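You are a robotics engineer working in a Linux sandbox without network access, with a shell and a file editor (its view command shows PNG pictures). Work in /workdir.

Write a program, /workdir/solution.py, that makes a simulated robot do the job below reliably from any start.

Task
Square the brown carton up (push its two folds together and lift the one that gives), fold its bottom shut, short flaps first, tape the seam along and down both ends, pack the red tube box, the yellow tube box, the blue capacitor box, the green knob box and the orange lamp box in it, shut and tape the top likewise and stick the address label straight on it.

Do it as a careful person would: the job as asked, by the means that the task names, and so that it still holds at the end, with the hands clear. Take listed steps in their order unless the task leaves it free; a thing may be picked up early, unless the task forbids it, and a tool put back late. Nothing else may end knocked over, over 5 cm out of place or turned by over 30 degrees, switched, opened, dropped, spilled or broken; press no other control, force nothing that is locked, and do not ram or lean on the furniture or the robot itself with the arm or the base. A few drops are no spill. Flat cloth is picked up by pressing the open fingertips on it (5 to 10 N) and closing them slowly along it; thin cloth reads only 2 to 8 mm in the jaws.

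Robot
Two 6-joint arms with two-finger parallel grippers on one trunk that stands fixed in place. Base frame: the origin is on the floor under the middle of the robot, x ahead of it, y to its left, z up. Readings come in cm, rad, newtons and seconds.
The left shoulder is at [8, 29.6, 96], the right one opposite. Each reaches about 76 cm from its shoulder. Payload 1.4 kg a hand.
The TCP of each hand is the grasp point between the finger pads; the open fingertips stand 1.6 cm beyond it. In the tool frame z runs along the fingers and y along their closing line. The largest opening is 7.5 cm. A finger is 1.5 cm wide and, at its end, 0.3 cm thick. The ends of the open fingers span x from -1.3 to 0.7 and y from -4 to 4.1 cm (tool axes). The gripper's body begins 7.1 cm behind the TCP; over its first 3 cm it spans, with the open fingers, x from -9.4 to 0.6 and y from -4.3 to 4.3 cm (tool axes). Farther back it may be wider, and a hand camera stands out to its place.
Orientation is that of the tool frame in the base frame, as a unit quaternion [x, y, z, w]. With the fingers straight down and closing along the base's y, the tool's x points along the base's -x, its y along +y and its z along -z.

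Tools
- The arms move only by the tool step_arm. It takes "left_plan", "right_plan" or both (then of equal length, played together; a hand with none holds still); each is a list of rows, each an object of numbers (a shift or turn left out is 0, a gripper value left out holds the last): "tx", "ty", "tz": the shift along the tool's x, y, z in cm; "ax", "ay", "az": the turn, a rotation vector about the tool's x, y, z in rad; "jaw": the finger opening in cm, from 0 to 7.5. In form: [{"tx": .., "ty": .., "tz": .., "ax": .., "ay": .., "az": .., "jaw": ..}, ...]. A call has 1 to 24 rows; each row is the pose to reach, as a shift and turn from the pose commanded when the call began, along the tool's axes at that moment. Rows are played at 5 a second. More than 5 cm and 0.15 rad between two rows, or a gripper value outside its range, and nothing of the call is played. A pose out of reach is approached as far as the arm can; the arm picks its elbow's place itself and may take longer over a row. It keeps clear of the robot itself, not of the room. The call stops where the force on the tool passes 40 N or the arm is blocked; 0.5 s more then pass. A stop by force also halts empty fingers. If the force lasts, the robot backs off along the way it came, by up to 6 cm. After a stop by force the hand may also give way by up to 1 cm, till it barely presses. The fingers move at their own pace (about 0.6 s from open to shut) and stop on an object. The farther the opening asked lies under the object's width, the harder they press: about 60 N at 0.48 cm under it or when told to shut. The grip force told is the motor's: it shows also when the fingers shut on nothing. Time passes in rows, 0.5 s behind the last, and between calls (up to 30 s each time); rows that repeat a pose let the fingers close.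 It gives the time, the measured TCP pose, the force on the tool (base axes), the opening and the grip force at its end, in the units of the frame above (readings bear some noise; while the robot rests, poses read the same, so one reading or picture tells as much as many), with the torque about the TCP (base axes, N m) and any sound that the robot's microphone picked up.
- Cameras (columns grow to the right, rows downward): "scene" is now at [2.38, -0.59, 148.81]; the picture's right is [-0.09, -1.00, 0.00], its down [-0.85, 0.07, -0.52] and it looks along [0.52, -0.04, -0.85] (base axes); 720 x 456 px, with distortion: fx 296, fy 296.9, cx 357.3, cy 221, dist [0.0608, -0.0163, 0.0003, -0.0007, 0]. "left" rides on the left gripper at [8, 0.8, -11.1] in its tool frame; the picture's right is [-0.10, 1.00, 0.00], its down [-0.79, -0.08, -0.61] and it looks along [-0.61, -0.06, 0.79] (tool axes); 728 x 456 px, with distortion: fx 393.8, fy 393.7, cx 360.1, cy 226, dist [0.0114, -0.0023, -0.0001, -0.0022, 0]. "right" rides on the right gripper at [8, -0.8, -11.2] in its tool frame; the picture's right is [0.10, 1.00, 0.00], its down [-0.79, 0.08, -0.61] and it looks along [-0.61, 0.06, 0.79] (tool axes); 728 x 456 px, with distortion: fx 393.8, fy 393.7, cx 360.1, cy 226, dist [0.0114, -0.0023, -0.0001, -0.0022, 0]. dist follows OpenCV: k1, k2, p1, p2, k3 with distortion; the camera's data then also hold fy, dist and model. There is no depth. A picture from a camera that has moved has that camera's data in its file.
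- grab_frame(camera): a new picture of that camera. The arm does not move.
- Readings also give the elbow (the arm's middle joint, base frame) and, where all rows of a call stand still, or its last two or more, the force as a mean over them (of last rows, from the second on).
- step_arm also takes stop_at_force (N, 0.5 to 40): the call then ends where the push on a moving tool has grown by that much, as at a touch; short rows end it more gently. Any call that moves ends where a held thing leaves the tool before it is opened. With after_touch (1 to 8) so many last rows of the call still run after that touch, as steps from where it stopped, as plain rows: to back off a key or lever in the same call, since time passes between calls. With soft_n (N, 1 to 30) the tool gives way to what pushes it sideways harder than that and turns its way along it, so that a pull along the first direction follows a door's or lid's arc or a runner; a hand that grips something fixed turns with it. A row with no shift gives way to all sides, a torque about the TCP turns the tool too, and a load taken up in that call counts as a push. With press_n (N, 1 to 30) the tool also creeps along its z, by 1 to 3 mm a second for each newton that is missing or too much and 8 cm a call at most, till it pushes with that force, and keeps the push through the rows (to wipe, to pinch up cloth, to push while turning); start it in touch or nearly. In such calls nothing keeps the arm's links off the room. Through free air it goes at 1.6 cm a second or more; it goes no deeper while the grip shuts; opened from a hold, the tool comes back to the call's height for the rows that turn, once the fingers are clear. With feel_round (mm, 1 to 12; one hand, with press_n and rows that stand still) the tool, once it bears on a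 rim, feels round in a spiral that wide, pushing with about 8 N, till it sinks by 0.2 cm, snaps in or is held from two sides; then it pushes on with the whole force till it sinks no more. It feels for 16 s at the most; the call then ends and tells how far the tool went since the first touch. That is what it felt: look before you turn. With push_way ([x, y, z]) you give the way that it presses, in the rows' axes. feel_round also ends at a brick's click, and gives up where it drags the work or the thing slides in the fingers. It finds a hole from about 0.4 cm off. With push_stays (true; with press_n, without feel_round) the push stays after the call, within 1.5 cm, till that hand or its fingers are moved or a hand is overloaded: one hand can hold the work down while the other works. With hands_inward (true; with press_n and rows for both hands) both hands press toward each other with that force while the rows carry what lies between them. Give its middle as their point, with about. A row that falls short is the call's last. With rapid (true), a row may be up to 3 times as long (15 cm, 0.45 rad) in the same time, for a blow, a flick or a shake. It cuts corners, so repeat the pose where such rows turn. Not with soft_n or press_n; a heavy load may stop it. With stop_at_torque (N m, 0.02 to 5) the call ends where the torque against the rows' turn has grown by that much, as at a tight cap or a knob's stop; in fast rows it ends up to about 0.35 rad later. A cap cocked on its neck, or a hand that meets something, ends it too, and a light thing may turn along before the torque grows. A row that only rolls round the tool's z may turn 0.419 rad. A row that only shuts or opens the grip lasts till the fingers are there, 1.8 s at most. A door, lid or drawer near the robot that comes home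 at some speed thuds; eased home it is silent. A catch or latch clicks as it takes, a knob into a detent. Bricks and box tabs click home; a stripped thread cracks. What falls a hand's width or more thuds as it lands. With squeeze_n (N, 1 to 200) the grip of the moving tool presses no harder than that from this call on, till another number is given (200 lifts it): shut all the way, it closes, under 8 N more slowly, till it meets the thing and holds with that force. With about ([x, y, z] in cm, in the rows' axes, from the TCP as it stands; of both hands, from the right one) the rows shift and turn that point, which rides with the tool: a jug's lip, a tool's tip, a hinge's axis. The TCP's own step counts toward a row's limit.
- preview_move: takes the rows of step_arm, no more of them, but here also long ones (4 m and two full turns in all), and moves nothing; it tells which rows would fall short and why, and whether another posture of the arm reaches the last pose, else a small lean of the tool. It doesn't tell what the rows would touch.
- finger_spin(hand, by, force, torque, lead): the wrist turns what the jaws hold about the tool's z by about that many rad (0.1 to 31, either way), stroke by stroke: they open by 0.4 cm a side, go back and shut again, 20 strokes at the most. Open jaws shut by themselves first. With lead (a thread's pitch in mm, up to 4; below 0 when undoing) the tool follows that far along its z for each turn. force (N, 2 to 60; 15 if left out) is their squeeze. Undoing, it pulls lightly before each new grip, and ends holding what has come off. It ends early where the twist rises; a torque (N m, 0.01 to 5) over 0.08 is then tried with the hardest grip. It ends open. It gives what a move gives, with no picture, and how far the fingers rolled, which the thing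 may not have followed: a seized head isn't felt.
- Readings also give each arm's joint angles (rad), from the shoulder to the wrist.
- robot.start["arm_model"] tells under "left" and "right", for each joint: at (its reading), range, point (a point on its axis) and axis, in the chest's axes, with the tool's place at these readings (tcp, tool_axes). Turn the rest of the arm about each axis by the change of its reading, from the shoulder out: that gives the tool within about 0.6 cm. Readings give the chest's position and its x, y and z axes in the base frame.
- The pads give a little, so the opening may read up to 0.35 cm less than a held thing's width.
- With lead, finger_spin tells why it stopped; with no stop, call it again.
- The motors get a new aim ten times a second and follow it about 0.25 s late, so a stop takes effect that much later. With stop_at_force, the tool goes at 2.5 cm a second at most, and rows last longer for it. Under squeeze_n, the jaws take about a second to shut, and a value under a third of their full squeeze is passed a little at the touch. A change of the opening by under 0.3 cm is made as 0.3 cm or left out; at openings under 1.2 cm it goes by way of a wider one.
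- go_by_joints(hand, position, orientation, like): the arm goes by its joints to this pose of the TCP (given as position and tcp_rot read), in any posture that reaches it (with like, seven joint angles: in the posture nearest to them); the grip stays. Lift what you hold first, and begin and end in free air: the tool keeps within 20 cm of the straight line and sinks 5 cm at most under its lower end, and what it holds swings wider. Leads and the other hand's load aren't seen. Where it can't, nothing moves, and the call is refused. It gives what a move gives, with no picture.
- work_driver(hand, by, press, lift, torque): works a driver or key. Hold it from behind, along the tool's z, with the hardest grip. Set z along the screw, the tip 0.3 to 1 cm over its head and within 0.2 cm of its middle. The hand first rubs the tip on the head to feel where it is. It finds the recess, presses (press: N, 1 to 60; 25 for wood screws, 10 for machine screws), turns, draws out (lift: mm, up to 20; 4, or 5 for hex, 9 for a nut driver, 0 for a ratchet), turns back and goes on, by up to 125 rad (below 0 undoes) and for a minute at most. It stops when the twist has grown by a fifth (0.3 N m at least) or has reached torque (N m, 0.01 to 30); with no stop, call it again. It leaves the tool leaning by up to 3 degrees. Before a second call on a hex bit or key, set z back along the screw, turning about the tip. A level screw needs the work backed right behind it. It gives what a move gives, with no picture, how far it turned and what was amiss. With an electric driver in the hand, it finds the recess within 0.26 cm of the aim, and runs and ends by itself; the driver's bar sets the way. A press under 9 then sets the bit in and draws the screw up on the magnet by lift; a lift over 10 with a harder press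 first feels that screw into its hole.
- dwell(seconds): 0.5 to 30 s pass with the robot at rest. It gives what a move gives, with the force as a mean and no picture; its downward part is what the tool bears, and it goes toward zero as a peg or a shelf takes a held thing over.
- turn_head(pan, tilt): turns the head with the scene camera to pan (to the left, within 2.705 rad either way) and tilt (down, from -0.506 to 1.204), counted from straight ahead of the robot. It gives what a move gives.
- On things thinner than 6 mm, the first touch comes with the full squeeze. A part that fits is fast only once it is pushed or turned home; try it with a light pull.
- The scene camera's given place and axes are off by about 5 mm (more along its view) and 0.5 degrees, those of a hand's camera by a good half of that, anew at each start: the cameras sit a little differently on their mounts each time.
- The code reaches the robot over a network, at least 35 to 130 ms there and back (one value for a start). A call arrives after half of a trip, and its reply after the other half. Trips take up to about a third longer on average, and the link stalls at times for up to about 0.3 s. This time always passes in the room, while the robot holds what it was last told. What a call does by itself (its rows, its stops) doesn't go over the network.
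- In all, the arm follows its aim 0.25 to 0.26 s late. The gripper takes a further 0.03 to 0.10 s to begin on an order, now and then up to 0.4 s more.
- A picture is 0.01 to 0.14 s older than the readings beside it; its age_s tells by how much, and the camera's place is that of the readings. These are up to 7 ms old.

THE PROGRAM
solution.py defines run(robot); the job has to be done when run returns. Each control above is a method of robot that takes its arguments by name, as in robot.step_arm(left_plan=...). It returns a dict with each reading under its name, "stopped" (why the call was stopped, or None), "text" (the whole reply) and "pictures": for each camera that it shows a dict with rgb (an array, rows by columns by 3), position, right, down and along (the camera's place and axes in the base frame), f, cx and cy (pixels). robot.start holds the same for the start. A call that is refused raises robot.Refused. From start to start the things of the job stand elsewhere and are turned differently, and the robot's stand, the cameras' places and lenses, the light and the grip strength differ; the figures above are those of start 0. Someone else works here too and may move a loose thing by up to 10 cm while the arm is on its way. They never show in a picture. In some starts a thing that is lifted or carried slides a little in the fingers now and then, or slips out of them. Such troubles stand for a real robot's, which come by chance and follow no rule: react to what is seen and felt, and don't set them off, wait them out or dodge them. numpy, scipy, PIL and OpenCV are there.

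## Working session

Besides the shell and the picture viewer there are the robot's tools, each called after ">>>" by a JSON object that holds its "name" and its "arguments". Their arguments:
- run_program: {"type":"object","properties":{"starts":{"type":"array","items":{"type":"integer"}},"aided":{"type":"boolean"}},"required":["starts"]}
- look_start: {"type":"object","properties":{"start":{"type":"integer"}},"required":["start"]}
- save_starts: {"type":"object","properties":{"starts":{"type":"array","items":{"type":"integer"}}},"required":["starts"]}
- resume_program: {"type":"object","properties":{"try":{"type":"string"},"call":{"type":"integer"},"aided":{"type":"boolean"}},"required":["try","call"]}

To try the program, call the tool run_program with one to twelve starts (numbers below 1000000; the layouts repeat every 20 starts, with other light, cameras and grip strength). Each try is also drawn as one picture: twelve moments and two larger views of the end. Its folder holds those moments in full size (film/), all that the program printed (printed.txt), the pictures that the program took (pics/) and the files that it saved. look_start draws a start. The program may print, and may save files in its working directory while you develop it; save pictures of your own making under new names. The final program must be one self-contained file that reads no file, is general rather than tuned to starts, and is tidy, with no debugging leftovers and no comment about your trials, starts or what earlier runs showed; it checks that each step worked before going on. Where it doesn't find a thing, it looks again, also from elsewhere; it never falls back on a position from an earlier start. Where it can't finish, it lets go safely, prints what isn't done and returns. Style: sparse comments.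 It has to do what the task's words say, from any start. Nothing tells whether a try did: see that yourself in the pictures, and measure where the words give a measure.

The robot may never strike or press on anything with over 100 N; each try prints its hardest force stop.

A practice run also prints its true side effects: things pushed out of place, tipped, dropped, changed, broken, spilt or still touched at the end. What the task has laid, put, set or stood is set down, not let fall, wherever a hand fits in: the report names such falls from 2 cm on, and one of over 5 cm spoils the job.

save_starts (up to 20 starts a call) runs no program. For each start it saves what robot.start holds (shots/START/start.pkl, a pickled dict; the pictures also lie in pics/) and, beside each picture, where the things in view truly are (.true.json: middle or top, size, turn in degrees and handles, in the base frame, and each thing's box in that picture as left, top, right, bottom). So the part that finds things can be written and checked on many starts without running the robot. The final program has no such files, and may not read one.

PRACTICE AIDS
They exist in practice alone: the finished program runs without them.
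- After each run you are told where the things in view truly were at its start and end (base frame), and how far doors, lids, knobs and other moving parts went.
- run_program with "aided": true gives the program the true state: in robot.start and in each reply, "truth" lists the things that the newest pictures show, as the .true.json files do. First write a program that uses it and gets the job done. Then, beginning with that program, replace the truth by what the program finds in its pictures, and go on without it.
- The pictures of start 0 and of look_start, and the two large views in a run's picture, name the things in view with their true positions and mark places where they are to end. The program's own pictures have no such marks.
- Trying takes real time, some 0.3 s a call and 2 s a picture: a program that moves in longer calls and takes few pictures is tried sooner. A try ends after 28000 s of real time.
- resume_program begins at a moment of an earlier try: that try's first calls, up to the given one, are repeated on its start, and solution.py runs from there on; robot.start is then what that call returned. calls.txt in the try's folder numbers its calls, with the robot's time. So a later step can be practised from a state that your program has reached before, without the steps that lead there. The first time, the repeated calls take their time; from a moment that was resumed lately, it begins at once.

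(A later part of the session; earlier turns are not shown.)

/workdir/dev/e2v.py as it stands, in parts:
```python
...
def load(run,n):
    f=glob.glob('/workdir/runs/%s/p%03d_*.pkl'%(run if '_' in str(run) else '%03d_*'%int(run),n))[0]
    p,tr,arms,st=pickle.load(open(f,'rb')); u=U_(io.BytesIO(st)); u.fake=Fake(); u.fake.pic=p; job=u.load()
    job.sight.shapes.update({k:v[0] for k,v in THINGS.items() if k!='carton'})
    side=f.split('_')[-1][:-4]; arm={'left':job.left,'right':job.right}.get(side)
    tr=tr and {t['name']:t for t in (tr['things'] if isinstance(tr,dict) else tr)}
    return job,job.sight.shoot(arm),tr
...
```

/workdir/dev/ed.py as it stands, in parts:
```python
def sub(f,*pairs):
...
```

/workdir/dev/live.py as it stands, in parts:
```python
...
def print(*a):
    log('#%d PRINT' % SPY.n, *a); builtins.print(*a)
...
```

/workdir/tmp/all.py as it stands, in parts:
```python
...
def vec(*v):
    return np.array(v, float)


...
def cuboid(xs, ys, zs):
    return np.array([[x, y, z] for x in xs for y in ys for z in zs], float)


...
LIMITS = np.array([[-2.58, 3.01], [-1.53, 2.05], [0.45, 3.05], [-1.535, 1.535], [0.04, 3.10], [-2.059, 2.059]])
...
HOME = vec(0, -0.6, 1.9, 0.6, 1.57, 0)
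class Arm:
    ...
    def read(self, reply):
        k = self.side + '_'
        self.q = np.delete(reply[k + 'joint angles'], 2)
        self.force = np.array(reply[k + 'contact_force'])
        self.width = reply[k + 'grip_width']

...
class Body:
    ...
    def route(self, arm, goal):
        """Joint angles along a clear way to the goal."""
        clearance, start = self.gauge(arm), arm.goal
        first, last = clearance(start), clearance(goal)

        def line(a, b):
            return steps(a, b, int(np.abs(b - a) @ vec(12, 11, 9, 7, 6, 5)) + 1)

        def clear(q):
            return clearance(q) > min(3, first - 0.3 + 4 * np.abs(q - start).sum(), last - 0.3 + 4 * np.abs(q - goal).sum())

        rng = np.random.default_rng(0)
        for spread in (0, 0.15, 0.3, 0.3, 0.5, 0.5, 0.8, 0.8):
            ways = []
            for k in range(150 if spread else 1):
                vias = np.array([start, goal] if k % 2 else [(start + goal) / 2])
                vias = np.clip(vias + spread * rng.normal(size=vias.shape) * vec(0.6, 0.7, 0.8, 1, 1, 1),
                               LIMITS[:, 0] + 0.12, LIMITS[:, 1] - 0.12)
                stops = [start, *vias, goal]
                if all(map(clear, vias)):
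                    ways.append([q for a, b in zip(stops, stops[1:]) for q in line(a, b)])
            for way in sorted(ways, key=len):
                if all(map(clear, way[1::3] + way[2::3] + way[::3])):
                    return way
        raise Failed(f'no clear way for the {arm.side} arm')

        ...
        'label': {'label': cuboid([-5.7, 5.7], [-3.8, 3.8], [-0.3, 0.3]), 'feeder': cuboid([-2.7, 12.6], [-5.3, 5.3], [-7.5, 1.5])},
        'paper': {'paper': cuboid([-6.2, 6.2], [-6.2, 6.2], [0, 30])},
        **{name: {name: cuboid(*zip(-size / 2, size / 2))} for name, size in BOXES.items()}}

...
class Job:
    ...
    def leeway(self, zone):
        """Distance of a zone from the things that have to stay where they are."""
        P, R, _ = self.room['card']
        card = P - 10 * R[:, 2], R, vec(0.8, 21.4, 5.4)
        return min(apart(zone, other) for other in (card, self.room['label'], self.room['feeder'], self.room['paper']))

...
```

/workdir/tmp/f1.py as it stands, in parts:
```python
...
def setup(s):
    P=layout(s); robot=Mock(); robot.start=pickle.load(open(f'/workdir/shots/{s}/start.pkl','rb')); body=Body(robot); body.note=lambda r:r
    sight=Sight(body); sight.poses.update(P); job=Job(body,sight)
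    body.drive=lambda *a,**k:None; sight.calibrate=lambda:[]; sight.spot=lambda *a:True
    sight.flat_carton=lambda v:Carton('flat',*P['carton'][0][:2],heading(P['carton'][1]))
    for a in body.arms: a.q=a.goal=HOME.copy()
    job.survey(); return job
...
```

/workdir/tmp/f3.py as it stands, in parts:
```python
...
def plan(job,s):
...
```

```bash
cd /workdir; cat dev/live.py; cat dev/mk.sh; cat dev/lg.sh; cat dev/w.sh; cat dev/dry2.py; cat tmp/f1.py; cat dev/ed.py; cat dev/e2v.py
```

```text
# ---- dev harness
import pickle, builtins, base64, traceback, io, time, sys
np.set_printoptions(precision=1, suppress=True, linewidth=170)
_log = open('log.txt', 'w')
def log(*a):
    builtins.print(*a, file=_log, flush=True)
def print(*a):
    log('#%d PRINT' % SPY.n, *a); builtins.print(*a)
NAMES = {'gun': 'red tape gun', 'label': 'address label', 'red': 'red tube box', 'yellow': 'yellow tube box', 'blue': 'blue capacitor box', 'green': 'green knob box', 'orange': 'orange lamp box', 'carton': 'brown carton'}
SKIP = ('drive', 'track', 'glide', 'move', 'shift', 'travel', '<listcomp>', '<dictcomp>', '<genexpr>', '<lambda>', 'press', 'jaws', 'f', 'w', 'attempt', 'where', 'run', 'settle', 'wait')
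def where():
    st = [x for x in traceback.extract_stack() if x.name in globals().get('KNOWN', ()) and x.name not in SKIP]
    return '/'.join(x.name for x in st[-3:]) + ':%d' % st[-1].lineno if st else ''
KNOWN = set(dir(Job)) | set(dir(Body)) | set(dir(Sight))
_calls = open('where.txt', 'w')
class Spy:
    def __init__(s, robot, n=0):
        s.r, s.n, s.start, s.Refused = robot, n, robot.start, robot.Refused
        s.truth = {}; s.seen = {}; s.last = robot.start; s.eat(robot.start); s.body = None; s.heard = ''
    def eat(s, r):
        t = r.get('truth')
        if t:
            t = t['things'] if isinstance(t, dict) else t
            s.seen = {x['name']: x for x in t}; s.truth.update(s.seen)
    def __getattr__(s, k):
        if k.startswith('__'): raise AttributeError(k)
        def f(**kw):
            r = getattr(s.r, k)(**kw); s.n += 1; s.eat(r); w = where(); r0 = r
            if 'time_s' in r: s.last = r
            if r.get('stopped'): log('#%d STOP' % s.n, w, r['stopped'], '|', np.array(r['left_contact_force']), np.array(r['right_contact_force']))
            h = ' '.join(l for l in r.get('text', '').split('\n') if l.startswith('heard'))
            if h and 'roll' not in w: log('#%d' % s.n, w, h[:100])
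            b = s.body
            if b:
                o = ''
                for a in b.arms:
                    a.read(s.last); P1, R1 = a.target
                    o += ' %s %s e%s f%s w%.2f' % (a.side[0].upper(), a.tip, a.tip - P1 - TIP * R1[:, 2], a.force.round(), a.width)
                builtins.print(s.n, '%.0f' % s.last['time_s'], w, o, file=_calls, flush=True)
                if k == 'grab_frame':
                    p = r['pictures'][kw['camera']]
                    pickle.dump((p, r.get('truth'), {a.side: (a.q, (a.offset, a.bias), a.width) for a in b.arms}, state(False)), open('p%03d_%s.pkl' % (s.n, kw['camera']), 'wb'))
            return r
        return f
class P_(pickle.Pickler):
    def persistent_id(s, o):
        if isinstance(o, Spy): return 'spy'
        if isinstance(o, type) and globals().get(o.__name__) is o and o.__module__ == Job.__module__: return o.__name__
class U_(pickle.Unpickler):
    def persistent_load(s, k): return SPY if k == 'spy' else globals()[k]
def state(_=None):
    f = io.BytesIO(); P_(f, 2).dump(JOB); return f.getvalue()
def angles():
    return ' '.join('%s=%.0f' % (''.join(w[0] for w in n.split()[2:]), x['now']) for n, x in sorted(SPY.seen.items()) if 'now' in x and 'carton' in n)
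def true_carton(g):
    t = SPY.seen; c = t.get('brown carton'); i = t.get('brown carton inside')
    if not c: return ''
    yaw = g.yaw + wrap(c['yaw'] + 90 - g.yaw, 180); p = np.array(c['centre'])
    if g.stance == 'lying':
        a = t.get('brown carton left wall', t.get('brown carton back wall'))
        if a: yaw = g.yaw + wrap(np.degrees(np.arctan2(a['axis'][1], a['axis'][0])) - g.yaw, 180)
    elif g.stance != 'flat':
        n = rz(c['yaw'] + 90) @ X; p = np.array(i['top']) if i else p + 8.6 * n * np.sign(n @ (g.middle - p))
    return 'err %s z %.1f tilt %s' % (vec(g.x - p[0], g.y - p[1], g.yaw - yaw), p[2], c['tilt'])
def wrap_method(cls, name, after=None, before=None):
    old = getattr(cls, name)
    def w(self, *a, **k):
        if before: before(self, *a)
        r = old(self, *a, **k)
        if after: after(self, r, *a)
        return r
    setattr(cls, name, w)
def on_carton(s, r, view, g, *a):
    c = r[0]; log('#%d   carton' % SPY.n, c.stance, c.flaps, vec(c.x, c.y, c.yaw), 'moved', vec(c.x - g.x, c.y - g.y, c.yaw - g.yaw), '%.2f' % r[1], true_carton(c), angles())
def on_measure(s, r, name, view, reach=None):
    t = SPY.seen.get(NAMES.get(name)) or SPY.truth.get(NAMES.get(name)); (P, R), sc = r; e = ''
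    if t and name != 'carton':
        yaw = t['yaw'] + (0 if name == 'gun' else 90); T = np.array(t['centre']) + (rz(yaw) @ vec(3.8, 1.05, 0) if name == 'gun' else 0)
        e = np.r_[P - T, wrap(heading(R) - yaw, 360 if name == 'gun' else 180)]
    if view.arm or not reach and (sc < THINGS[name][3] + 0.1 or len(e) and np.abs(e[:3]).max() > 1):
        log('#%d   %s' % (SPY.n, name), view.camera.name, np.r_[P[:2], heading(R)], '%.2f' % sc, 'err', e, 'tilt', t and t.get('tilt'))
def on_grip(s, r, arm, grip):
    g, sc = r, float(r is not grip); t = SPY.seen.get('red tape gun'); e = ''
    if t:
        P, Q = compose(arm.pose(), inverse(g)); e = 'err %s %s' % (Q.T @ (P + Q @ vec(-3.8, -1.05, 0) - t['centre']), Q.T @ (np.array(t['handles'][0]) - P))
    log('#%d   grip' % SPY.n, g[0], 'turn', np.degrees(rotvec(g[1] @ grip[1].T)), '%.2f' % sc, e, 'w %.2f' % arm.width)
wrap_method(Sight, 'carton', on_carton); wrap_method(Sight, 'measure', on_measure); wrap_method(Sight, 'gun_grip', on_grip)
def on_roll(job, r, *legs):
    P = placed(inverse(job.carton.frame), compose(compose(job.right.pose(), inverse(job.grip)), (ROLLER, DOWN))[0]) - 0.2 * Z
    log('#%d   roller' % SPY.n, P, 'aim', np.array(legs[-1][:2]), 'f', (job.right.force @ rz(job.carton.yaw)).round(), job.body.heard.replace('heard: ', ' '))
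wrap_method(Job, 'roll', on_roll)
def marker(name):
    def before(job, *a):
        log('#%d t=%.0f %s' % (SPY.n, SPY.last['time_s'], name), *[x if isinstance(x, str) else np.round(x, 1) for x in a if isinstance(x, (str, int, float))])
        if name in SNAPS: pickle.dump((SPY.n, SPY.truth, state()), open('snap_%03d_%s.pkl' % (SPY.n, name), 'wb'))
    wrap_method(Job, name, before=before)
SNAPS = 'park_gun square_up turn_bottom_up seal shut strip turn_round stand_upright pack pack_box return_gun stick_label'.split()
for _n in SNAPS + 'put_aside draw_out stroke slide spin tumble bend_short_flaps recover search'.split():
    if hasattr(Job, _n): marker(_n)
def pic(cam='scene'):
    SPY.grab_frame(camera=cam); log('#%d pic' % SPY.n, cam, angles())
def run(robot):
    global SPY, JOB
    SPY = Spy(robot); t0 = time.time()
    if SNAP:
        SPY.n, truth, st = pickle.loads(base64.b64decode(SNAP)); SPY.truth = {**truth, **SPY.truth}; JOB = U_(io.BytesIO(st)).load()
    else:
        body = Body(SPY); JOB = Job(body, Sight(body))
    SPY.body = JOB.body
    try:
        script(JOB)
        print('Done.')
    except (Failed, robot.Refused) as trouble:
        print('Stopped:', trouble); log(' | '.join('%s:%d' % (x.name, x.lineno) for x in traceback.extract_tb(trouble.__traceback__) if x.name not in SKIP))
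        pic()
        if GIVE_UP: JOB.give_up()
    except Exception:
        log(traceback.format_exc()); builtins.print('EXC')
    log('END #%d t=%.0f real %.0f' % (SPY.n, SPY.last['time_s'], time.time() - t0))
GIVE_UP = False
def script(job, first=0, last=99):
    for what, step in job.steps()[first:last]: step()
whole = script
def diag(tag, cam='scene'):
    b = JOB.body; SPY.grab_frame(camera=cam); o = ''
    for a in b.arms:
        P1, R1 = a.target; o += ' %s e%s f%s' % (a.side[0].upper(), a.tip - P1 - TIP * R1[:, 2], a.force.round())
    log('#%d' % SPY.n, tag, o, true_carton(JOB.carton), angles())
#!/bin/bash
# mk.sh [-f] | [script-lines|file.py [snapfile]]
cd /workdir
if [ "$1" == "-f" ]; then cat src/[a-e]_*.py > solution.py
else { cat src/[a-d]_*.py dev/live.py; if [ -n "$2" ]; then echo "SNAP='$(base64 -w0 $2)'"; else echo SNAP=None; fi
 if [ -f "$1" ]; then cat $1; elif [ -n "$1" ]; then echo "def script(job):"; echo "    $1"; fi; } > solution.py; fi
python3 -m py_compile solution.py
#!/bin/bash
cd /workdir; for d in $(ls -d runs/$(ls runs | tail -1 | cut -c1-3)_*); do echo "== $d"; sed -e 's/  */ /g' -e 's/\[ /[/g' -e 's/ \]/]/g' $d/log.txt | cut -c1-220; done
#!/bin/bash
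# w.sh run_dir from to
sed -n "/^$2 /,/^$3 /p" /workdir/runs/$1/where.txt | sed -e 's/  */ /g' -e 's/\[ /[/g' -e 's/ \]/]/g' -e 's/-0\. /0 /g' -e 's/\. / /g' -e 's/\.\]/]/g' -e 's/ w0.00//g' -e 's/ [a-z_]*\/\([a-z_]*\/[a-z_]*:\)/ \1/' | if [ "$4" == L ]; then sed 's/ R .*//'; elif [ "$4" == R ]; then sed 's/ L .* R / R /'; else cat; fi
"""offline dry run of the whole job on layouts: python3 dev/dry2.py 0 8 ..."""
import os,sys,traceback,pickle,time,glob
src=''.join(open(f).read() for f in sorted(glob.glob('/workdir/src/[a-e]_*.py')))
open('/workdir/tmp/all.py','w').write(src); exec(compile(src,'/workdir/tmp/all.py','exec'))
np.set_printoptions(precision=1,suppress=True,linewidth=170)
LAY=pickle.load(open('/workdir/tmp/lay0.pkl','rb'))
FIX={8:((54,-23,3),(-20,-5)),15:((59,-24,1),(-15,-5)),12:(None,(-5,-5)),1:((64,-13,-3),(-10,-5))}
NM={'red':'red tube box','yellow':'yellow tube box','blue':'blue capacitor box','green':'green knob box','orange':'orange lamp box'}
SEEN=set()
def layout(s):
    card,sh,T=LAY[s]; c,h=FIX.get(s,(None,None))
    if c: card=vec(c[0],c[1],74),rz(c[2])
    if h: sh=vec(*h,0)
    P={'card':card,'table':(vec(63.2,-2.3,74)+sh,rz(0)),'gun':(vec(57,-41.6,76.9)+sh,rz(10)),'paper':(vec(74,38.8,74)+sh,rz(0))}
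    for k,n in {**NM,'label':'address label','carton':'brown carton'}.items(): P[k]=np.array(T[n]['centre']),rz(T[n]['yaw']+90)
    return P
SKIP=('drive','track','glide','move','shift','travel','joints','<listcomp>','<dictcomp>','<genexpr>','<lambda>','press','jaws','fold','roll','attempt','rest')
def where():
    st=[x for x in traceback.extract_stack() if x.filename.endswith('all.py') and x.name not in SKIP]
    return '%s/%s:%d'%(st[-2].name[:7] if len(st)>1 else '',st[-1].name,st[-1].lineno)
class Mock:
    Refused=RuntimeError
    def __getattr__(s,k): return lambda **kw:s.start
def one(s,verbose):
    P=layout(s); worst={}; near={}; rows=[0]; ev=[]
    robot=Mock(); robot.start=pickle.load(open(f'/workdir/shots/{s}/start.pkl','rb')); body=Body(robot); body.note=lambda r:r
    def drive(aims,jaws=None,**o):
        b=body; rows[0]+=max(map(len,aims.values())); b.heard+='rip'; f=where()
        for a,w in (jaws or {}).items():
            a.width=w
            if 'squeeze_n' in o: a.width=2.1 if 'take_gun' in f else BOXES[last[0]][1]-.1 if '/pick' in f else 0
        for a,qs in aims.items():
            if np.abs(qs[-1]-a.aim).max()<1e-9 and not jaws: continue
            room=b.room; o_=b.left if a is b.right else b.right
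            loaded=a.load is not None and np.any(a.load[0]); off=qs[-1]-a.goal
            pts=[q-off*(k/len(qs) if loaded else 0) for k,q in enumerate(qs)][::2]+[a.goal] if not loaded else [a.goal]
            pts=TRUE.pop(a,pts)
            for name in [k for k in room if k not in('carton','far','low') and not (k==last[0] and f.split('/')[1][:5] in('reach','pick:','take_','strok','stick'))]+['arm']:
                b.room={name:room[name]} if name!='arm' else {'far':(np.ones(3)*999,np.eye(3),np.ones(3))}
                if name!='arm': o_.balls=lambda q:(np.full((1,3),999.),np.ones(1))
                c=b.gauge(a); o_.__dict__.pop('balls',None)
                d=c(a.goal) if name=='arm' and len(aims)>1 else min(map(c,pts))
                if d<(0.5 if name!='table' else -3 if len(a.held) else -0.6):
                    k=(f,a.side[0],name); near[k]=min(d,near.get(k,9))
            b.room=room
        for a in aims: a.q=a.goal.copy(); a.aim=aims[a][-1]
    TRUE={}
    def track(frames,*a,**k):
        for arm in frames[0]: TRUE[arm]=[arm.solve(*fr[arm][0])[0] for fr in frames[::2]+frames[-1:]]
        Body.track(body,frames,*a,**k); TRUE.clear()
    body.drive=drive; body.track=track; body.wait=body.settle=lambda *a,**k:None
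    for arm in body.arms:
        def joints(P,R,arm=arm):
            q,room=arm.solve(P,R)
            if room<0.04:
                k=(arm.side[0],where()); j=np.argmin(np.minimum(q-LIMITS[:,0],LIMITS[:,1]-q))+1
                if k not in worst or room<worst[k][0]: worst[k]=(room,j,P.round())
            return Arm.joints(arm,P,R)
        arm.joints=joints
    sight=Sight(body); last=[None]
    class V:
        def fit(s,shape,pose,*a): return pose,1
        def taped(s,*a): return np.ones(3,bool)
    def spot(name,views,reach=None): sight.poses.setdefault(name,P[name]); last[0]=name; return True
    sight.shoot=lambda arm=None:V(); sight.calibrate=lambda:[]; sight.spot=spot; sight.measure=lambda n,v,r:(sight.poses[n],1)
    sight.flat_carton=lambda v:Carton('flat',*P['carton'][0][:2],heading(P['carton'][1])); sight.carton=lambda v,g,*a:(g,1); sight.gun_grip=lambda a,g:g
    job=Job(body,sight); t0=time.time()
    def stroke(ways,force):
        Job.stroke(job,ways,force)
        if len(ways)==1:
            way=list(ways.values())[0]; n=min(job.unpacked,key=lambda n:np.linalg.norm((job.poses[n][0]-way[0][0])[:2])); job.poses[n]=(job.poses[n][0]+way[-1][0]-way[0][0],job.poses[n][1]); last[0]=n
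    job.stroke=stroke
    def look():
        if job.carton.stance=='lying' and not moved: moved.append(1); job.place(replace(job.carton,y=job.carton.y+4,x=job.carton.x+1))
        return Job.look(job)
    job.look=look; job.shows=lambda *a:False; moved=[]
    for n in ('put_aside','draw_out','lay_gun'):
        def w(*a,n=n):
            r=getattr(Job,n)(job,*a); k='gun' if n=='lay_gun' else a[0]; e='%s%s(%.0f,%.0f,%.0f)'%('DRAW ' if n=='draw_out' else '',k[:3],*job.poses[k][0][:2],heading(job.poses[k][1]))
            if e not in ev: ev.append(e)
        setattr(job,n,w)
    job.attempt=lambda f,*a,**k:f(*a); err=''
    try:
        for what,step in job.steps():
            step()
            if what.startswith('square'): ev.append('sq %.1f'%job.carton.x)
    except Exception as e: err=' | '.join('%s:%d'%(x.name,x.lineno) for x in traceback.extract_tb(e.__traceback__)[1:])+' '+repr(e)
    print('==',s,'bench',np.array(job.bench),' '.join(ev),'rows',rows[0],'%.0fs'%(time.time()-t0),err and 'ERR '+err)
    lim=0.5 if verbose else 0
    o=['IK %s %s %.0f q%d'%(*k,np.degrees(v[0]),v[1]) for k,v in worst.items() if verbose or v[0]<-0.03]+['%s %s %s %.1f'%(k[0],k[1],k[2],v) for k,v in near.items() if v<lim]
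    o=[x for x in o if x not in SEEN]; SEEN.update(o)
    if o: print('    '+'; '.join(o))
    return job
if __name__=='__main__':
    for s in sys.argv[1:]:
        if s!='-v': one(int(s),'-v' in sys.argv)
import sys; ARGS=sys.argv; sys.argv=['x']; exec(open('/workdir/dev/dry2.py').read().split("if __name__")[0])
def setup(s):
    P=layout(s); robot=Mock(); robot.start=pickle.load(open(f'/workdir/shots/{s}/start.pkl','rb')); body=Body(robot); body.note=lambda r:r
    sight=Sight(body); sight.poses.update(P); job=Job(body,sight)
    body.drive=lambda *a,**k:None; sight.calibrate=lambda:[]; sight.spot=lambda *a:True
    sight.flat_carton=lambda v:Carton('flat',*P['carton'][0][:2],heading(P['carton'][1]))
    for a in body.arms: a.q=a.goal=HOME.copy()
    job.survey(); return job
if len(ARGS)==1 and ARGS[0].endswith("f1.py"):
  for s in range(20):
    job=setup(s); job.place(Carton('flat',*job.bench,0))
    for n in BOXES:
        pose=job.poses[n]
        if pose[0][0]<55 or abs(pose[0][1])>25: continue
        print(s,n,pose[0][:2],round(wrap(heading(pose[1]),180)),'card',job.poses['card'][0][:2],round(heading(job.poses['card'][1])),'label',job.poses['label'][0][:2],'bench',np.array(job.bench))
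        for arm in job.arms:
            arm.width=6.7; best=[]
            for tilt in (15,25,35,45,55,65):
              for side in (0,-12,12):
                for flip in (0,180):
                  for cam in (0,180):
                    for along in (0,-1.5,1.5):
                        g=rz(flip)@vec(along,0,0.6),rz(flip)@ry(-tilt)@rx(side)@rz(cam)@DOWN
                        p=compose(pose,g); q,r=arm.solve(*p); q2,r2=arm.solve(*raised(p,3.5))
                        c=min(job.body.gauge(arm,[n,'table'])(q),job.body.gauge(arm,[n,'table'])(q2)); t=job.body.gauge(arm,[k for k in job.room if k!='table'])(q)
                        best.append((round(min(np.degrees(min(r,r2))/8,c,t+0.9,1.2)-abs(side)*0.02-tilt*0.002,2),tilt,side,cam,along,round(np.degrees(min(r,r2))),round(c,1),round(t,1),round(np.degrees(arm.solve(*standoff(p))[1]))))
            print('   ',arm.side,[tuple(map(float,max(b for b in best if (b[2]==0)==k))) for k in (True,False)])
def sub(f,*pairs):
    f='/workdir/src/'+{'a':'a_geom','b':'b_arm','c':'c_sight','d':'d_job','e':'e_run'}[f]+'.py'; s=open(f).read()
    for p in pairs:
        if len(p)==3:
            a=s.index(p[0]); b=s.index(p[1],a); s=s[:a]+p[2]+s[b:]
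        else:
            assert s.count(p[0])==1,(s.count(p[0]),p[0]); s=s.replace(*p)
    open(f,'w').write(s)
"""offline access to pictures saved by the live harness"""
import glob,pickle,sys,io,os
exec(''.join(open(f).read() for f in sorted(glob.glob('/workdir/src/[a-d]_*.py'))))
np.set_printoptions(precision=2, suppress=True, linewidth=170)
class Fake:
    Refused=RuntimeError
    def grab_frame(s,camera): return {'pictures':{camera:s.pic}}
class U_(pickle.Unpickler):
    def persistent_load(s,k): return s.fake if k=='spy' else globals()[k]
def load(run,n):
    f=glob.glob('/workdir/runs/%s/p%03d_*.pkl'%(run if '_' in str(run) else '%03d_*'%int(run),n))[0]
    p,tr,arms,st=pickle.load(open(f,'rb')); u=U_(io.BytesIO(st)); u.fake=Fake(); u.fake.pic=p; job=u.load()
    job.sight.shapes.update({k:v[0] for k,v in THINGS.items() if k!='carton'})
    side=f.split('_')[-1][:-4]; arm={'left':job.left,'right':job.right}.get(side)
    tr=tr and {t['name']:t for t in (tr['things'] if isinstance(tr,dict) else tr)}
    return job,job.sight.shoot(arm),tr
def bgr(v,shade=True):
    im=np.ascontiguousarray(v.rgb[:,:,::-1]).copy()
    if shade: im[v.clear==0]=im[v.clear==0]*0.7+np.array([60,0,0])
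    return im
def draw(im,v,shape,pose,col=(0,255,0)):
    for t,c in shape:
        p,n,_=v.outline(placed(pose,c),160)
        for u in v.pixels(p): cv2.circle(im,tuple(np.int32(u+.5)),1,col,-1)
    return im
def sheet(ims,cols,name='/workdir/tmp/o.png',k=1):
    h,w=max(i.shape[0] for i in ims),max(i.shape[1] for i in ims)
    ims=[np.pad(i if i.ndim==3 else np.repeat(np.uint8(i*255)[...,None],3,2),((0,h-i.shape[0]),(0,w-i.shape[1]),(0,0))) for i in ims]
    ims+=[ims[0]*0]*(-len(ims)%cols)
    cv2.imwrite(name,cv2.resize(np.vstack([np.hstack(ims[i:i+cols]) for i in range(0,len(ims),cols)]),None,fx=k,fy=k,interpolation=cv2.INTER_AREA if k<1 else cv2.INTER_CUBIC))
def vortho(v,O,A,B,ra,rb,s=30,g=1):
    a=np.arange(ra[0],ra[1],1/s); b=np.arange(rb[1],rb[0],-1/s)
    uv=v.pixels(np.array(O)+a[None,:,None]*np.array(A)+b[:,None,None]*np.array(B)).astype(np.float32)
    im=cv2.remap(np.ascontiguousarray(v.rgb[:,:,::-1]),uv[...,0],uv[...,1],cv2.INTER_CUBIC); im=(255*(im/255.)**0.7).astype(np.uint8)
    for x in range(int(ra[0]),int(ra[1]),g):
        for y in range(int(rb[0]),int(rb[1])+1,g): cv2.circle(im,(int((x-ra[0])*s),int((rb[1]-y)*s)),3 if x%(5*g)==0 and y%(5*g)==0 else 1,(0,0,255) if x==y==0 else (255,255,0),-1)
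    return im
def truegun(tr):
    t=tr['red tape gun']; R=rz(t['yaw']); return np.array(t['centre'])+R@vec(3.8,1.05,0),R
```

```bash
cd /workdir; cat > tmp/e.py <<'E'
exec(open('dev/ed.py').read())
sub('b',("""                vias = np.clip(vias + spread * rng.normal(size=vias.shape) * vec(0.6, 0.7, 0.8, 1, 1, 1),
                               LIMITS[:, 0] + 0.12, LIMITS[:, 1] - 0.12)
""","""                vias += spread * rng.normal(size=vias.shape) * vec(0.6, 0.7, 0.8, 1, 1, 1) * (k % 3 > 0)
                vias += min(2 * spread, 1) * rng.random() * (HOME - vias) * vec(0, 1, 1, 1, 1, 0)
                vias = np.clip(vias, LIMITS[:, 0] + 0.12, LIMITS[:, 1] - 0.12)
"""))
sub('d',("""        'paper': {'paper': cuboid([-6.2, 6.2], [-6.2, 6.2], [0, 30])},
""","""        'paper': {f'paper {k}': cuboid([-a, a], [-b, b], [0, 30]) for k, (a, b) in enumerate(((6.2, 2.6), (4.9, 4.9), (2.6, 6.2)))},
"""),("self.room['paper']))","self.room['paper 1']))"))
E
python3 tmp/e.py; (time python3 dev/dry2.py 5) & (python3 dev/dry2.py 8); wait; cat tmp/f3.py
```

```text
== 5 bench [41.  0.] gun(48,-50,55) ora(30,-56,0) yel(30,38,90) gre(30,26,90) red(56,28,0) blu(56,38,0) sq 39.0 rows 1046 7s ERR turn_bottom_up:1204 | <lambda>:82 | tumble:1192 | travel:401 | route:392 Failed('no clear way for the left arm')
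== 8 bench [36. -1.] gun(46,-52,55) gre(25,39,90) yel(38,39,45) blu(26,30,90) DRAW red(20,17,-74) rows 791 7s ERR <lambda>:1661 | <lambda>:82 | square_up:1053 | lay_out:1035 | fetch_far_boxes:1370 | <lambda>:82 | w:79 | put_aside:1346 | w:79 | draw_out:1264 Failed('the red box is out of reach')
    park_gu/lay_gun:1531 r card -0.9; park_gu/lay_gun:1533 r card -1.0; set_dow/release:1296 l green -0.1
exec(open('/workdir/tmp/f1.py').read())
def plan(job,s):
    k=6; im=np.full((int(85*k),int(125*k),3),255,np.uint8)
    px=lambda p:(int((62-p[1])*k),int((90-p[0])*k))
    def rect(b,col,t=1):
        c=placed(b,cuboid(*zip(-b[2],b[2]))); cv2.polylines(im,[cv2.convexHull(np.array([px(p) for p in c],np.int32))],True,col,t)
    near,l,r=job.edges; cv2.rectangle(im,px((near,l)),px((near+66.4,r)),(200,200,200),1)
    cols={'red':(0,0,255),'yellow':(0,200,200),'blue':(255,0,0),'green':(0,160,0),'orange':(0,128,255),'carton':(40,80,140)}
    for n,b in job.room.items():
        if n not in('table','wall','mast'): rect(b,cols.get(n,(0,0,0)),2 if n in cols else 1)
    rect(job.stage(),(255,0,255)); rect(job.corridor(),(255,180,255))
    for x in range(10,90,10):
        for y in range(-50,60,10): cv2.circle(im,px((x,y)),3 if y==0 or x==40 else 1,(0,0,0),-1)
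    cv2.putText(im,str(s),(5,30),0,1,(0,0,0),2); return im
if ARGS[0].endswith('f3.py'):
    ims=[plan(setup(int(s)),s) for s in ARGS[1:]]
    cv2.imwrite('/workdir/tmp/o.png',np.vstack([np.hstack(ims[i:i+2]) for i in range(0,len(ims),2)]))
real	0m7.609s
user	0m7.419s
sys	0m0.084s
```

```bash
cd /workdir; cat > tmp/f5.py <<'E'
exec(open('/workdir/tmp/f3.py').read())
ims=[plan(setup(5),5),plan(one(5,False),5),plan(setup(8),8),plan(one(8,False),8)]
cv2.imwrite('/workdir/tmp/o.png',np.vstack([np.hstack(ims[i:i+2]) for i in range(0,len(ims),2)]))
E
python3 tmp/f5.py x
```

```text
== 5 bench [41.  0.] gun(48,-50,55) ora(30,-56,0) yel(30,38,90) gre(30,26,90) red(56,28,0) blu(56,38,0) sq 39.0 rows 1046 7s ERR turn_bottom_up:1204 | <lambda>:82 | tumble:1192 | travel:401 | route:392 Failed('no clear way for the left arm')
== 8 bench [36. -1.] gun(46,-52,55) gre(25,39,90) yel(38,39,45) blu(26,30,90) DRAW red(20,17,-74) rows 791 7s ERR <lambda>:1661 | <lambda>:82 | square_up:1053 | lay_out:1035 | fetch_far_boxes:1370 | <lambda>:82 | w:79 | put_aside:1346 | w:79 | draw_out:1264 Failed('the red box is out of reach')
    park_gu/lay_gun:1531 r card -0.9; park_gu/lay_gun:1533 r card -1.0; set_dow/release:1296 l green -0.1
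```

View /workdir/tmp/o.png

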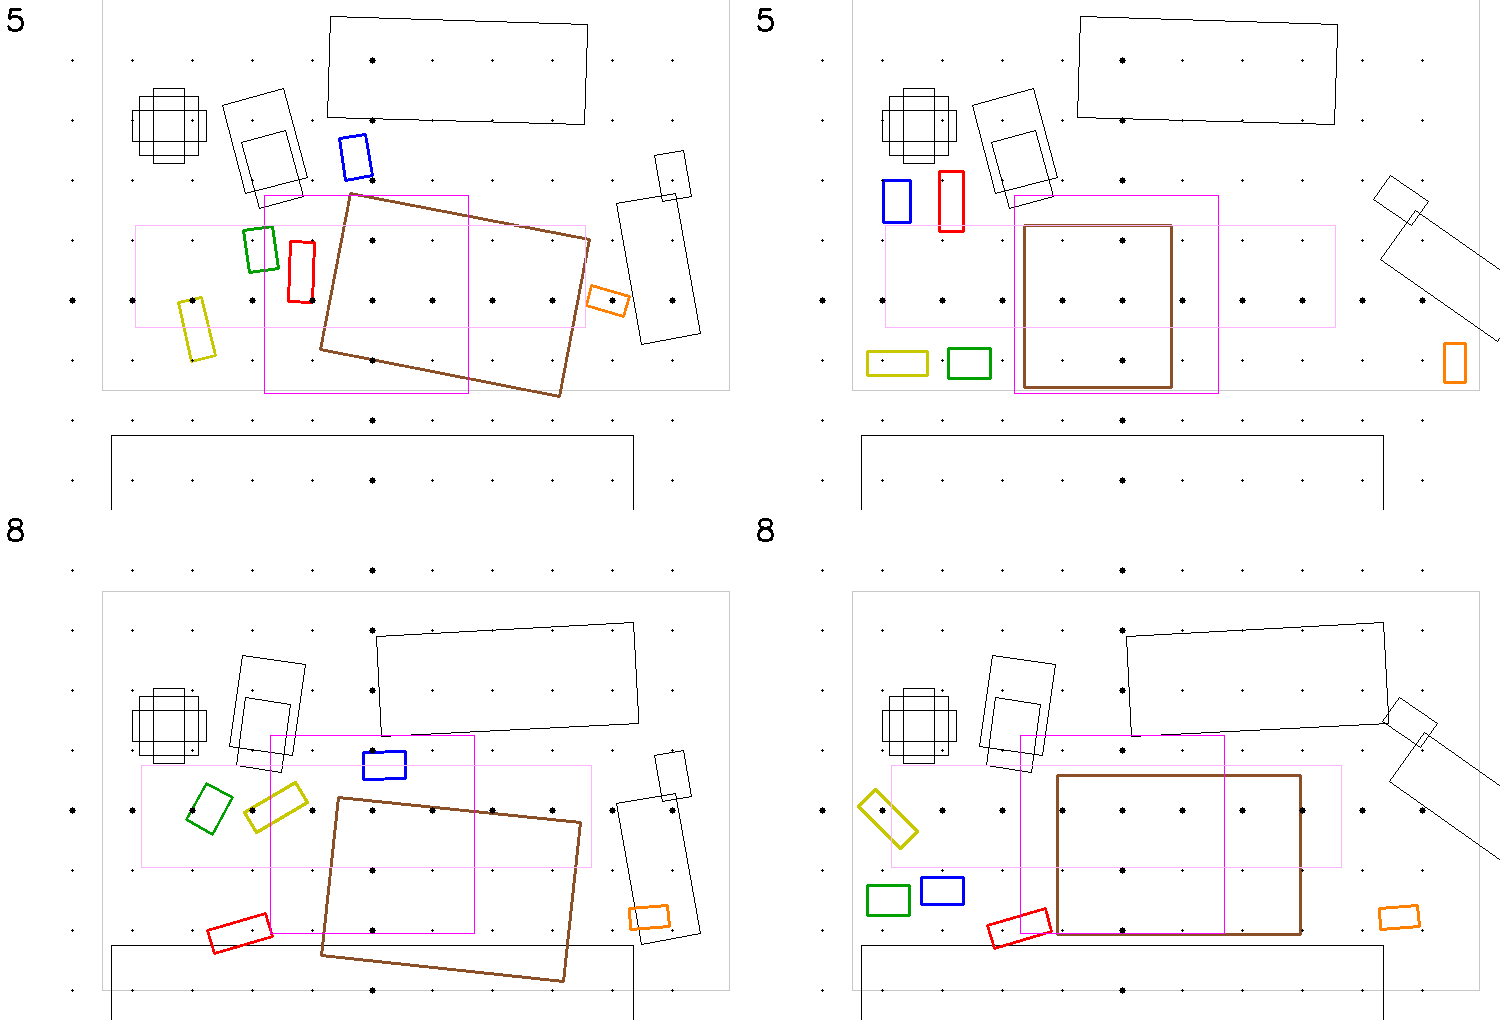

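```bash
cd /workdir; ls shots/8/pics; python3 -c "
import cv2,glob
ims=[cv2.imread(glob.glob('shots/%d/pics/*scene.png'%s)[0]) for s in (8,15)]
import numpy as np
cv2.imwrite('tmp/o.png',cv2.resize(np.hstack([i[60:420,100:640] for i in ims]),None,fx=1.6,fy=1.6,interpolation=cv2.INTER_CUBIC))"; cat tmp/f4.py
```

```text
000_left.json
000_left.png
000_left.true.json
000_right.json
000_right.png
000_right.true.json
000_scene.json
000_scene.png
000_scene.true.json
exec(open('/workdir/tmp/f3.py').read())
job=setup(8); n='red'; pose=job.poses[n]; arm=job.left; arm.width=6.2; best=[]
for tilt in (-10,0,15,25,35,45):
  for side in (0,-8,8,-15,15):
    for flip in (0,180):
        for along in (0,-2,2,-3.5,3.5):
            g=rz(flip)@vec(along,0,0.4),rz(flip)@ry(-tilt)@rx(side)@DOWN
            p=compose(pose,g); out=[]
            for pp in (p,raised(p,3.5),standoff(p)):
                q,r=arm.solve(*pp); out+=[np.degrees(r)/8,job.body.gauge(arm,[n,'table'])(q)]
            best.append((min(out),tilt,side,flip,along,*out))
best.sort(reverse=True)
for sd in (0,8,15): print(np.array([b for b in best if abs(b[2])==sd][:3]))
old=Body.route
def route(self,arm,goal):
    try: return old(self,arm,goal)
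    except Failed:
        print('start',arm.goal.round(2).tolist(),arm.target[0],'goal',goal.round(2).tolist(),arm.pose(goal)[0])
        for q in np.linspace(arm.goal,goal,8):
            print({k:round(float(d),1) for k in self.room if (d:=self.gauge(arm,[j for j in self.room if j!=k])(q))<4})
        raise
Body.route=route
one(5,False)
```

View /workdir/tmp/o.png

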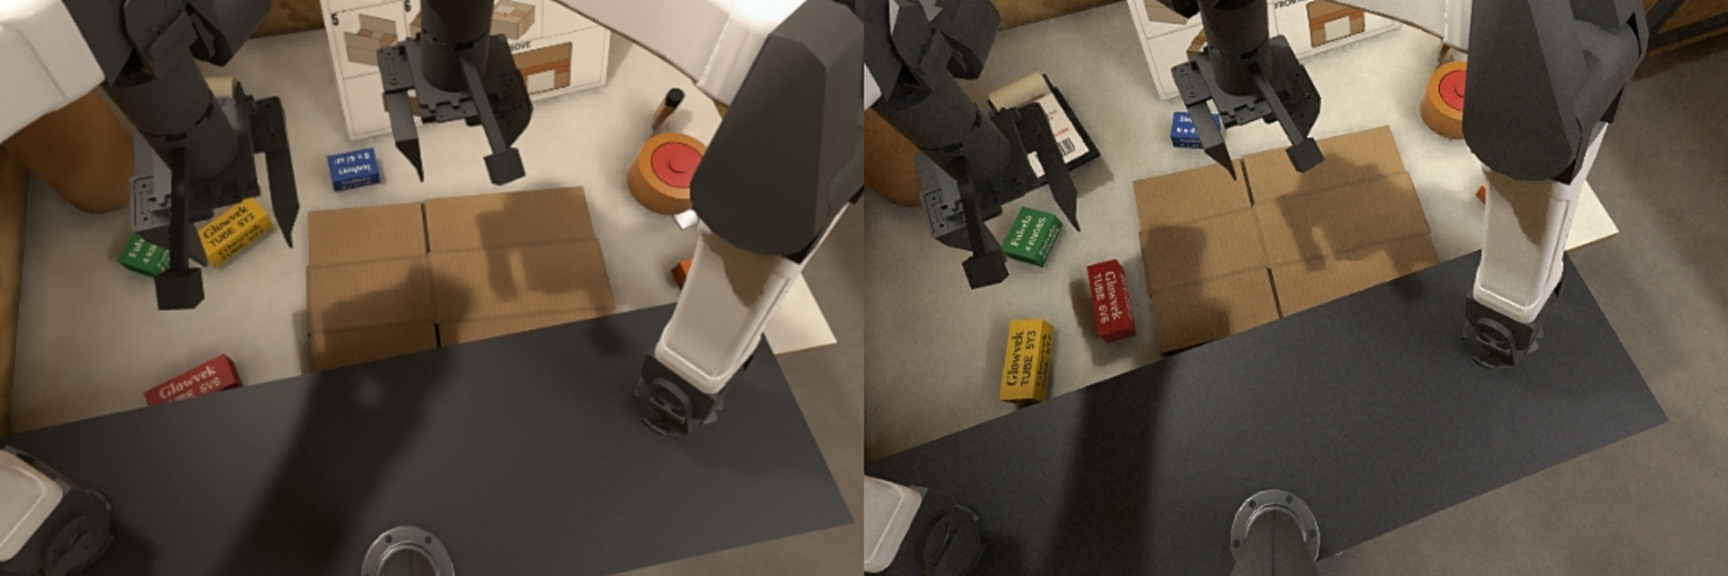

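```bash
cd /workdir; python3 - <<'E'
import json,glob
for s in range(20):
    T={}
    for f in glob.glob(f'shots/{s}/pics/*.true.json'):
        d=json.load(open(f)); d=d['things'] if isinstance(d,dict) else d
        for t in d: T[t['name']]=t
    g=T.get('red tape gun'); o=T.get('orange lamp box')
    print(s,g and (g['centre'],g['yaw'],g.get('handles')), o and (o['centre'],o['yaw']), [k for k in T if 'carton' not in k and 'box' not in k and 'gun' not in k] if s in(8,0) else '')
E
```

```text
0 ([53.4, -43.3, 76.9], 10.0, [[44.5, -46.6, 76.9]]) ([32.9, -35.0, 75.5], -4.0) ['address label']
1 None ([26.7, -43.4, 75.5], -143.0) 
2 None ([41.5, -45.8, 75.5], -160.0) 
3 ([53.4, -38.3, 76.9], 10.0, [[44.5, -41.6, 76.9]]) ([41.2, -28.0, 75.5], 177.0) 
4 ([43.4, -43.3, 76.9], 10.0, [[34.5, -46.6, 76.9]]) ([28.5, -38.6, 75.5], 166.0) 
5 None ([39.8, -39.3, 75.5], 164.0) 
6 None ([36.0, -36.1, 75.5], -138.0) 
7 None ([40.0, -27.8, 75.5], 156.0) 
8 None ([22.1, -46.2, 75.5], -176.0) ['address label']
9 ([53.4, -43.3, 76.9], 10.0, [[44.5, -46.6, 76.9]]) ([41.0, -36.7, 75.5], -180.0) 
10 None ([38.5, -36.7, 75.5], -170.0) 
11 None ([44.5, -36.5, 75.5], 166.0) 
12 ([48.4, -48.3, 76.9], 10.0, [[39.5, -51.6, 76.9]]) ([33.5, -41.7, 75.5], -170.0) 
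13 None ([27.5, -36.8, 75.5], -152.0) 
14 None ([33.5, -41.7, 75.5], -170.0) 
15 None ([26.5, -46.9, 75.5], -166.0) 
16 None ([28.5, -26.7, 75.5], -170.0) 
17 None ([39.5, -40.2, 75.5], -154.0) 
18 None ([38.5, -36.7, 75.5], -170.0) 
19 ([53.4, -38.3, 76.9], 10.0, [[44.5, -41.6, 76.9]]) ([39.3, -36.2, 75.5], -174.0) 
```

```bash
cd /workdir; ls runs | tr '\n' ' '; python3 -c "
import cv2,glob
import numpy as np
ims=[cv2.imread(glob.glob('shots/%d/pics/*%s.png'%(s,c))[0]) for s,c in ((8,'right'),(15,'right'),(3,'scene'),(8,'scene'))]
ims=[cv2.resize(i,(720,456)) for i in ims]
cv2.imwrite('tmp/o.png',np.vstack([np.hstack(ims[:2]),np.hstack(ims[2:])]))"
```

```text
002_start12 003_start0 004_start0 005_start0 006_start14 007_start14 008_start14 009_start10 009_start30 009_start50 010_start10 011_start10 012_start10 013_start10 014_start10 015_start10 016_start10 017_start10 018_start10 019_start10 020_start10 021_start10 022_start10 023_start10 024_start10 025_start10 026_start10 027_start10 028_start10 029_start10 030_start10 031_start10 032_start10 033_start10 034_start10 035_start10 036_start10 037_start10 038_start10 039_start10 040_start10 041_start10 042_start10 043_start10 044_start10 045_start10 046_start10 047_start10 048_start10 049_start10 050_start10 051_start10 052_start10 053_start10 054_start10 055_start10 056_start10 057_start10 058_start10 059_start8 060_start10 060_start15 060_start19 060_start7 061_start11 062_start11 063_start11 064_start0 064_start11 064_start3 065_start3 066_start3 067_start3 
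```

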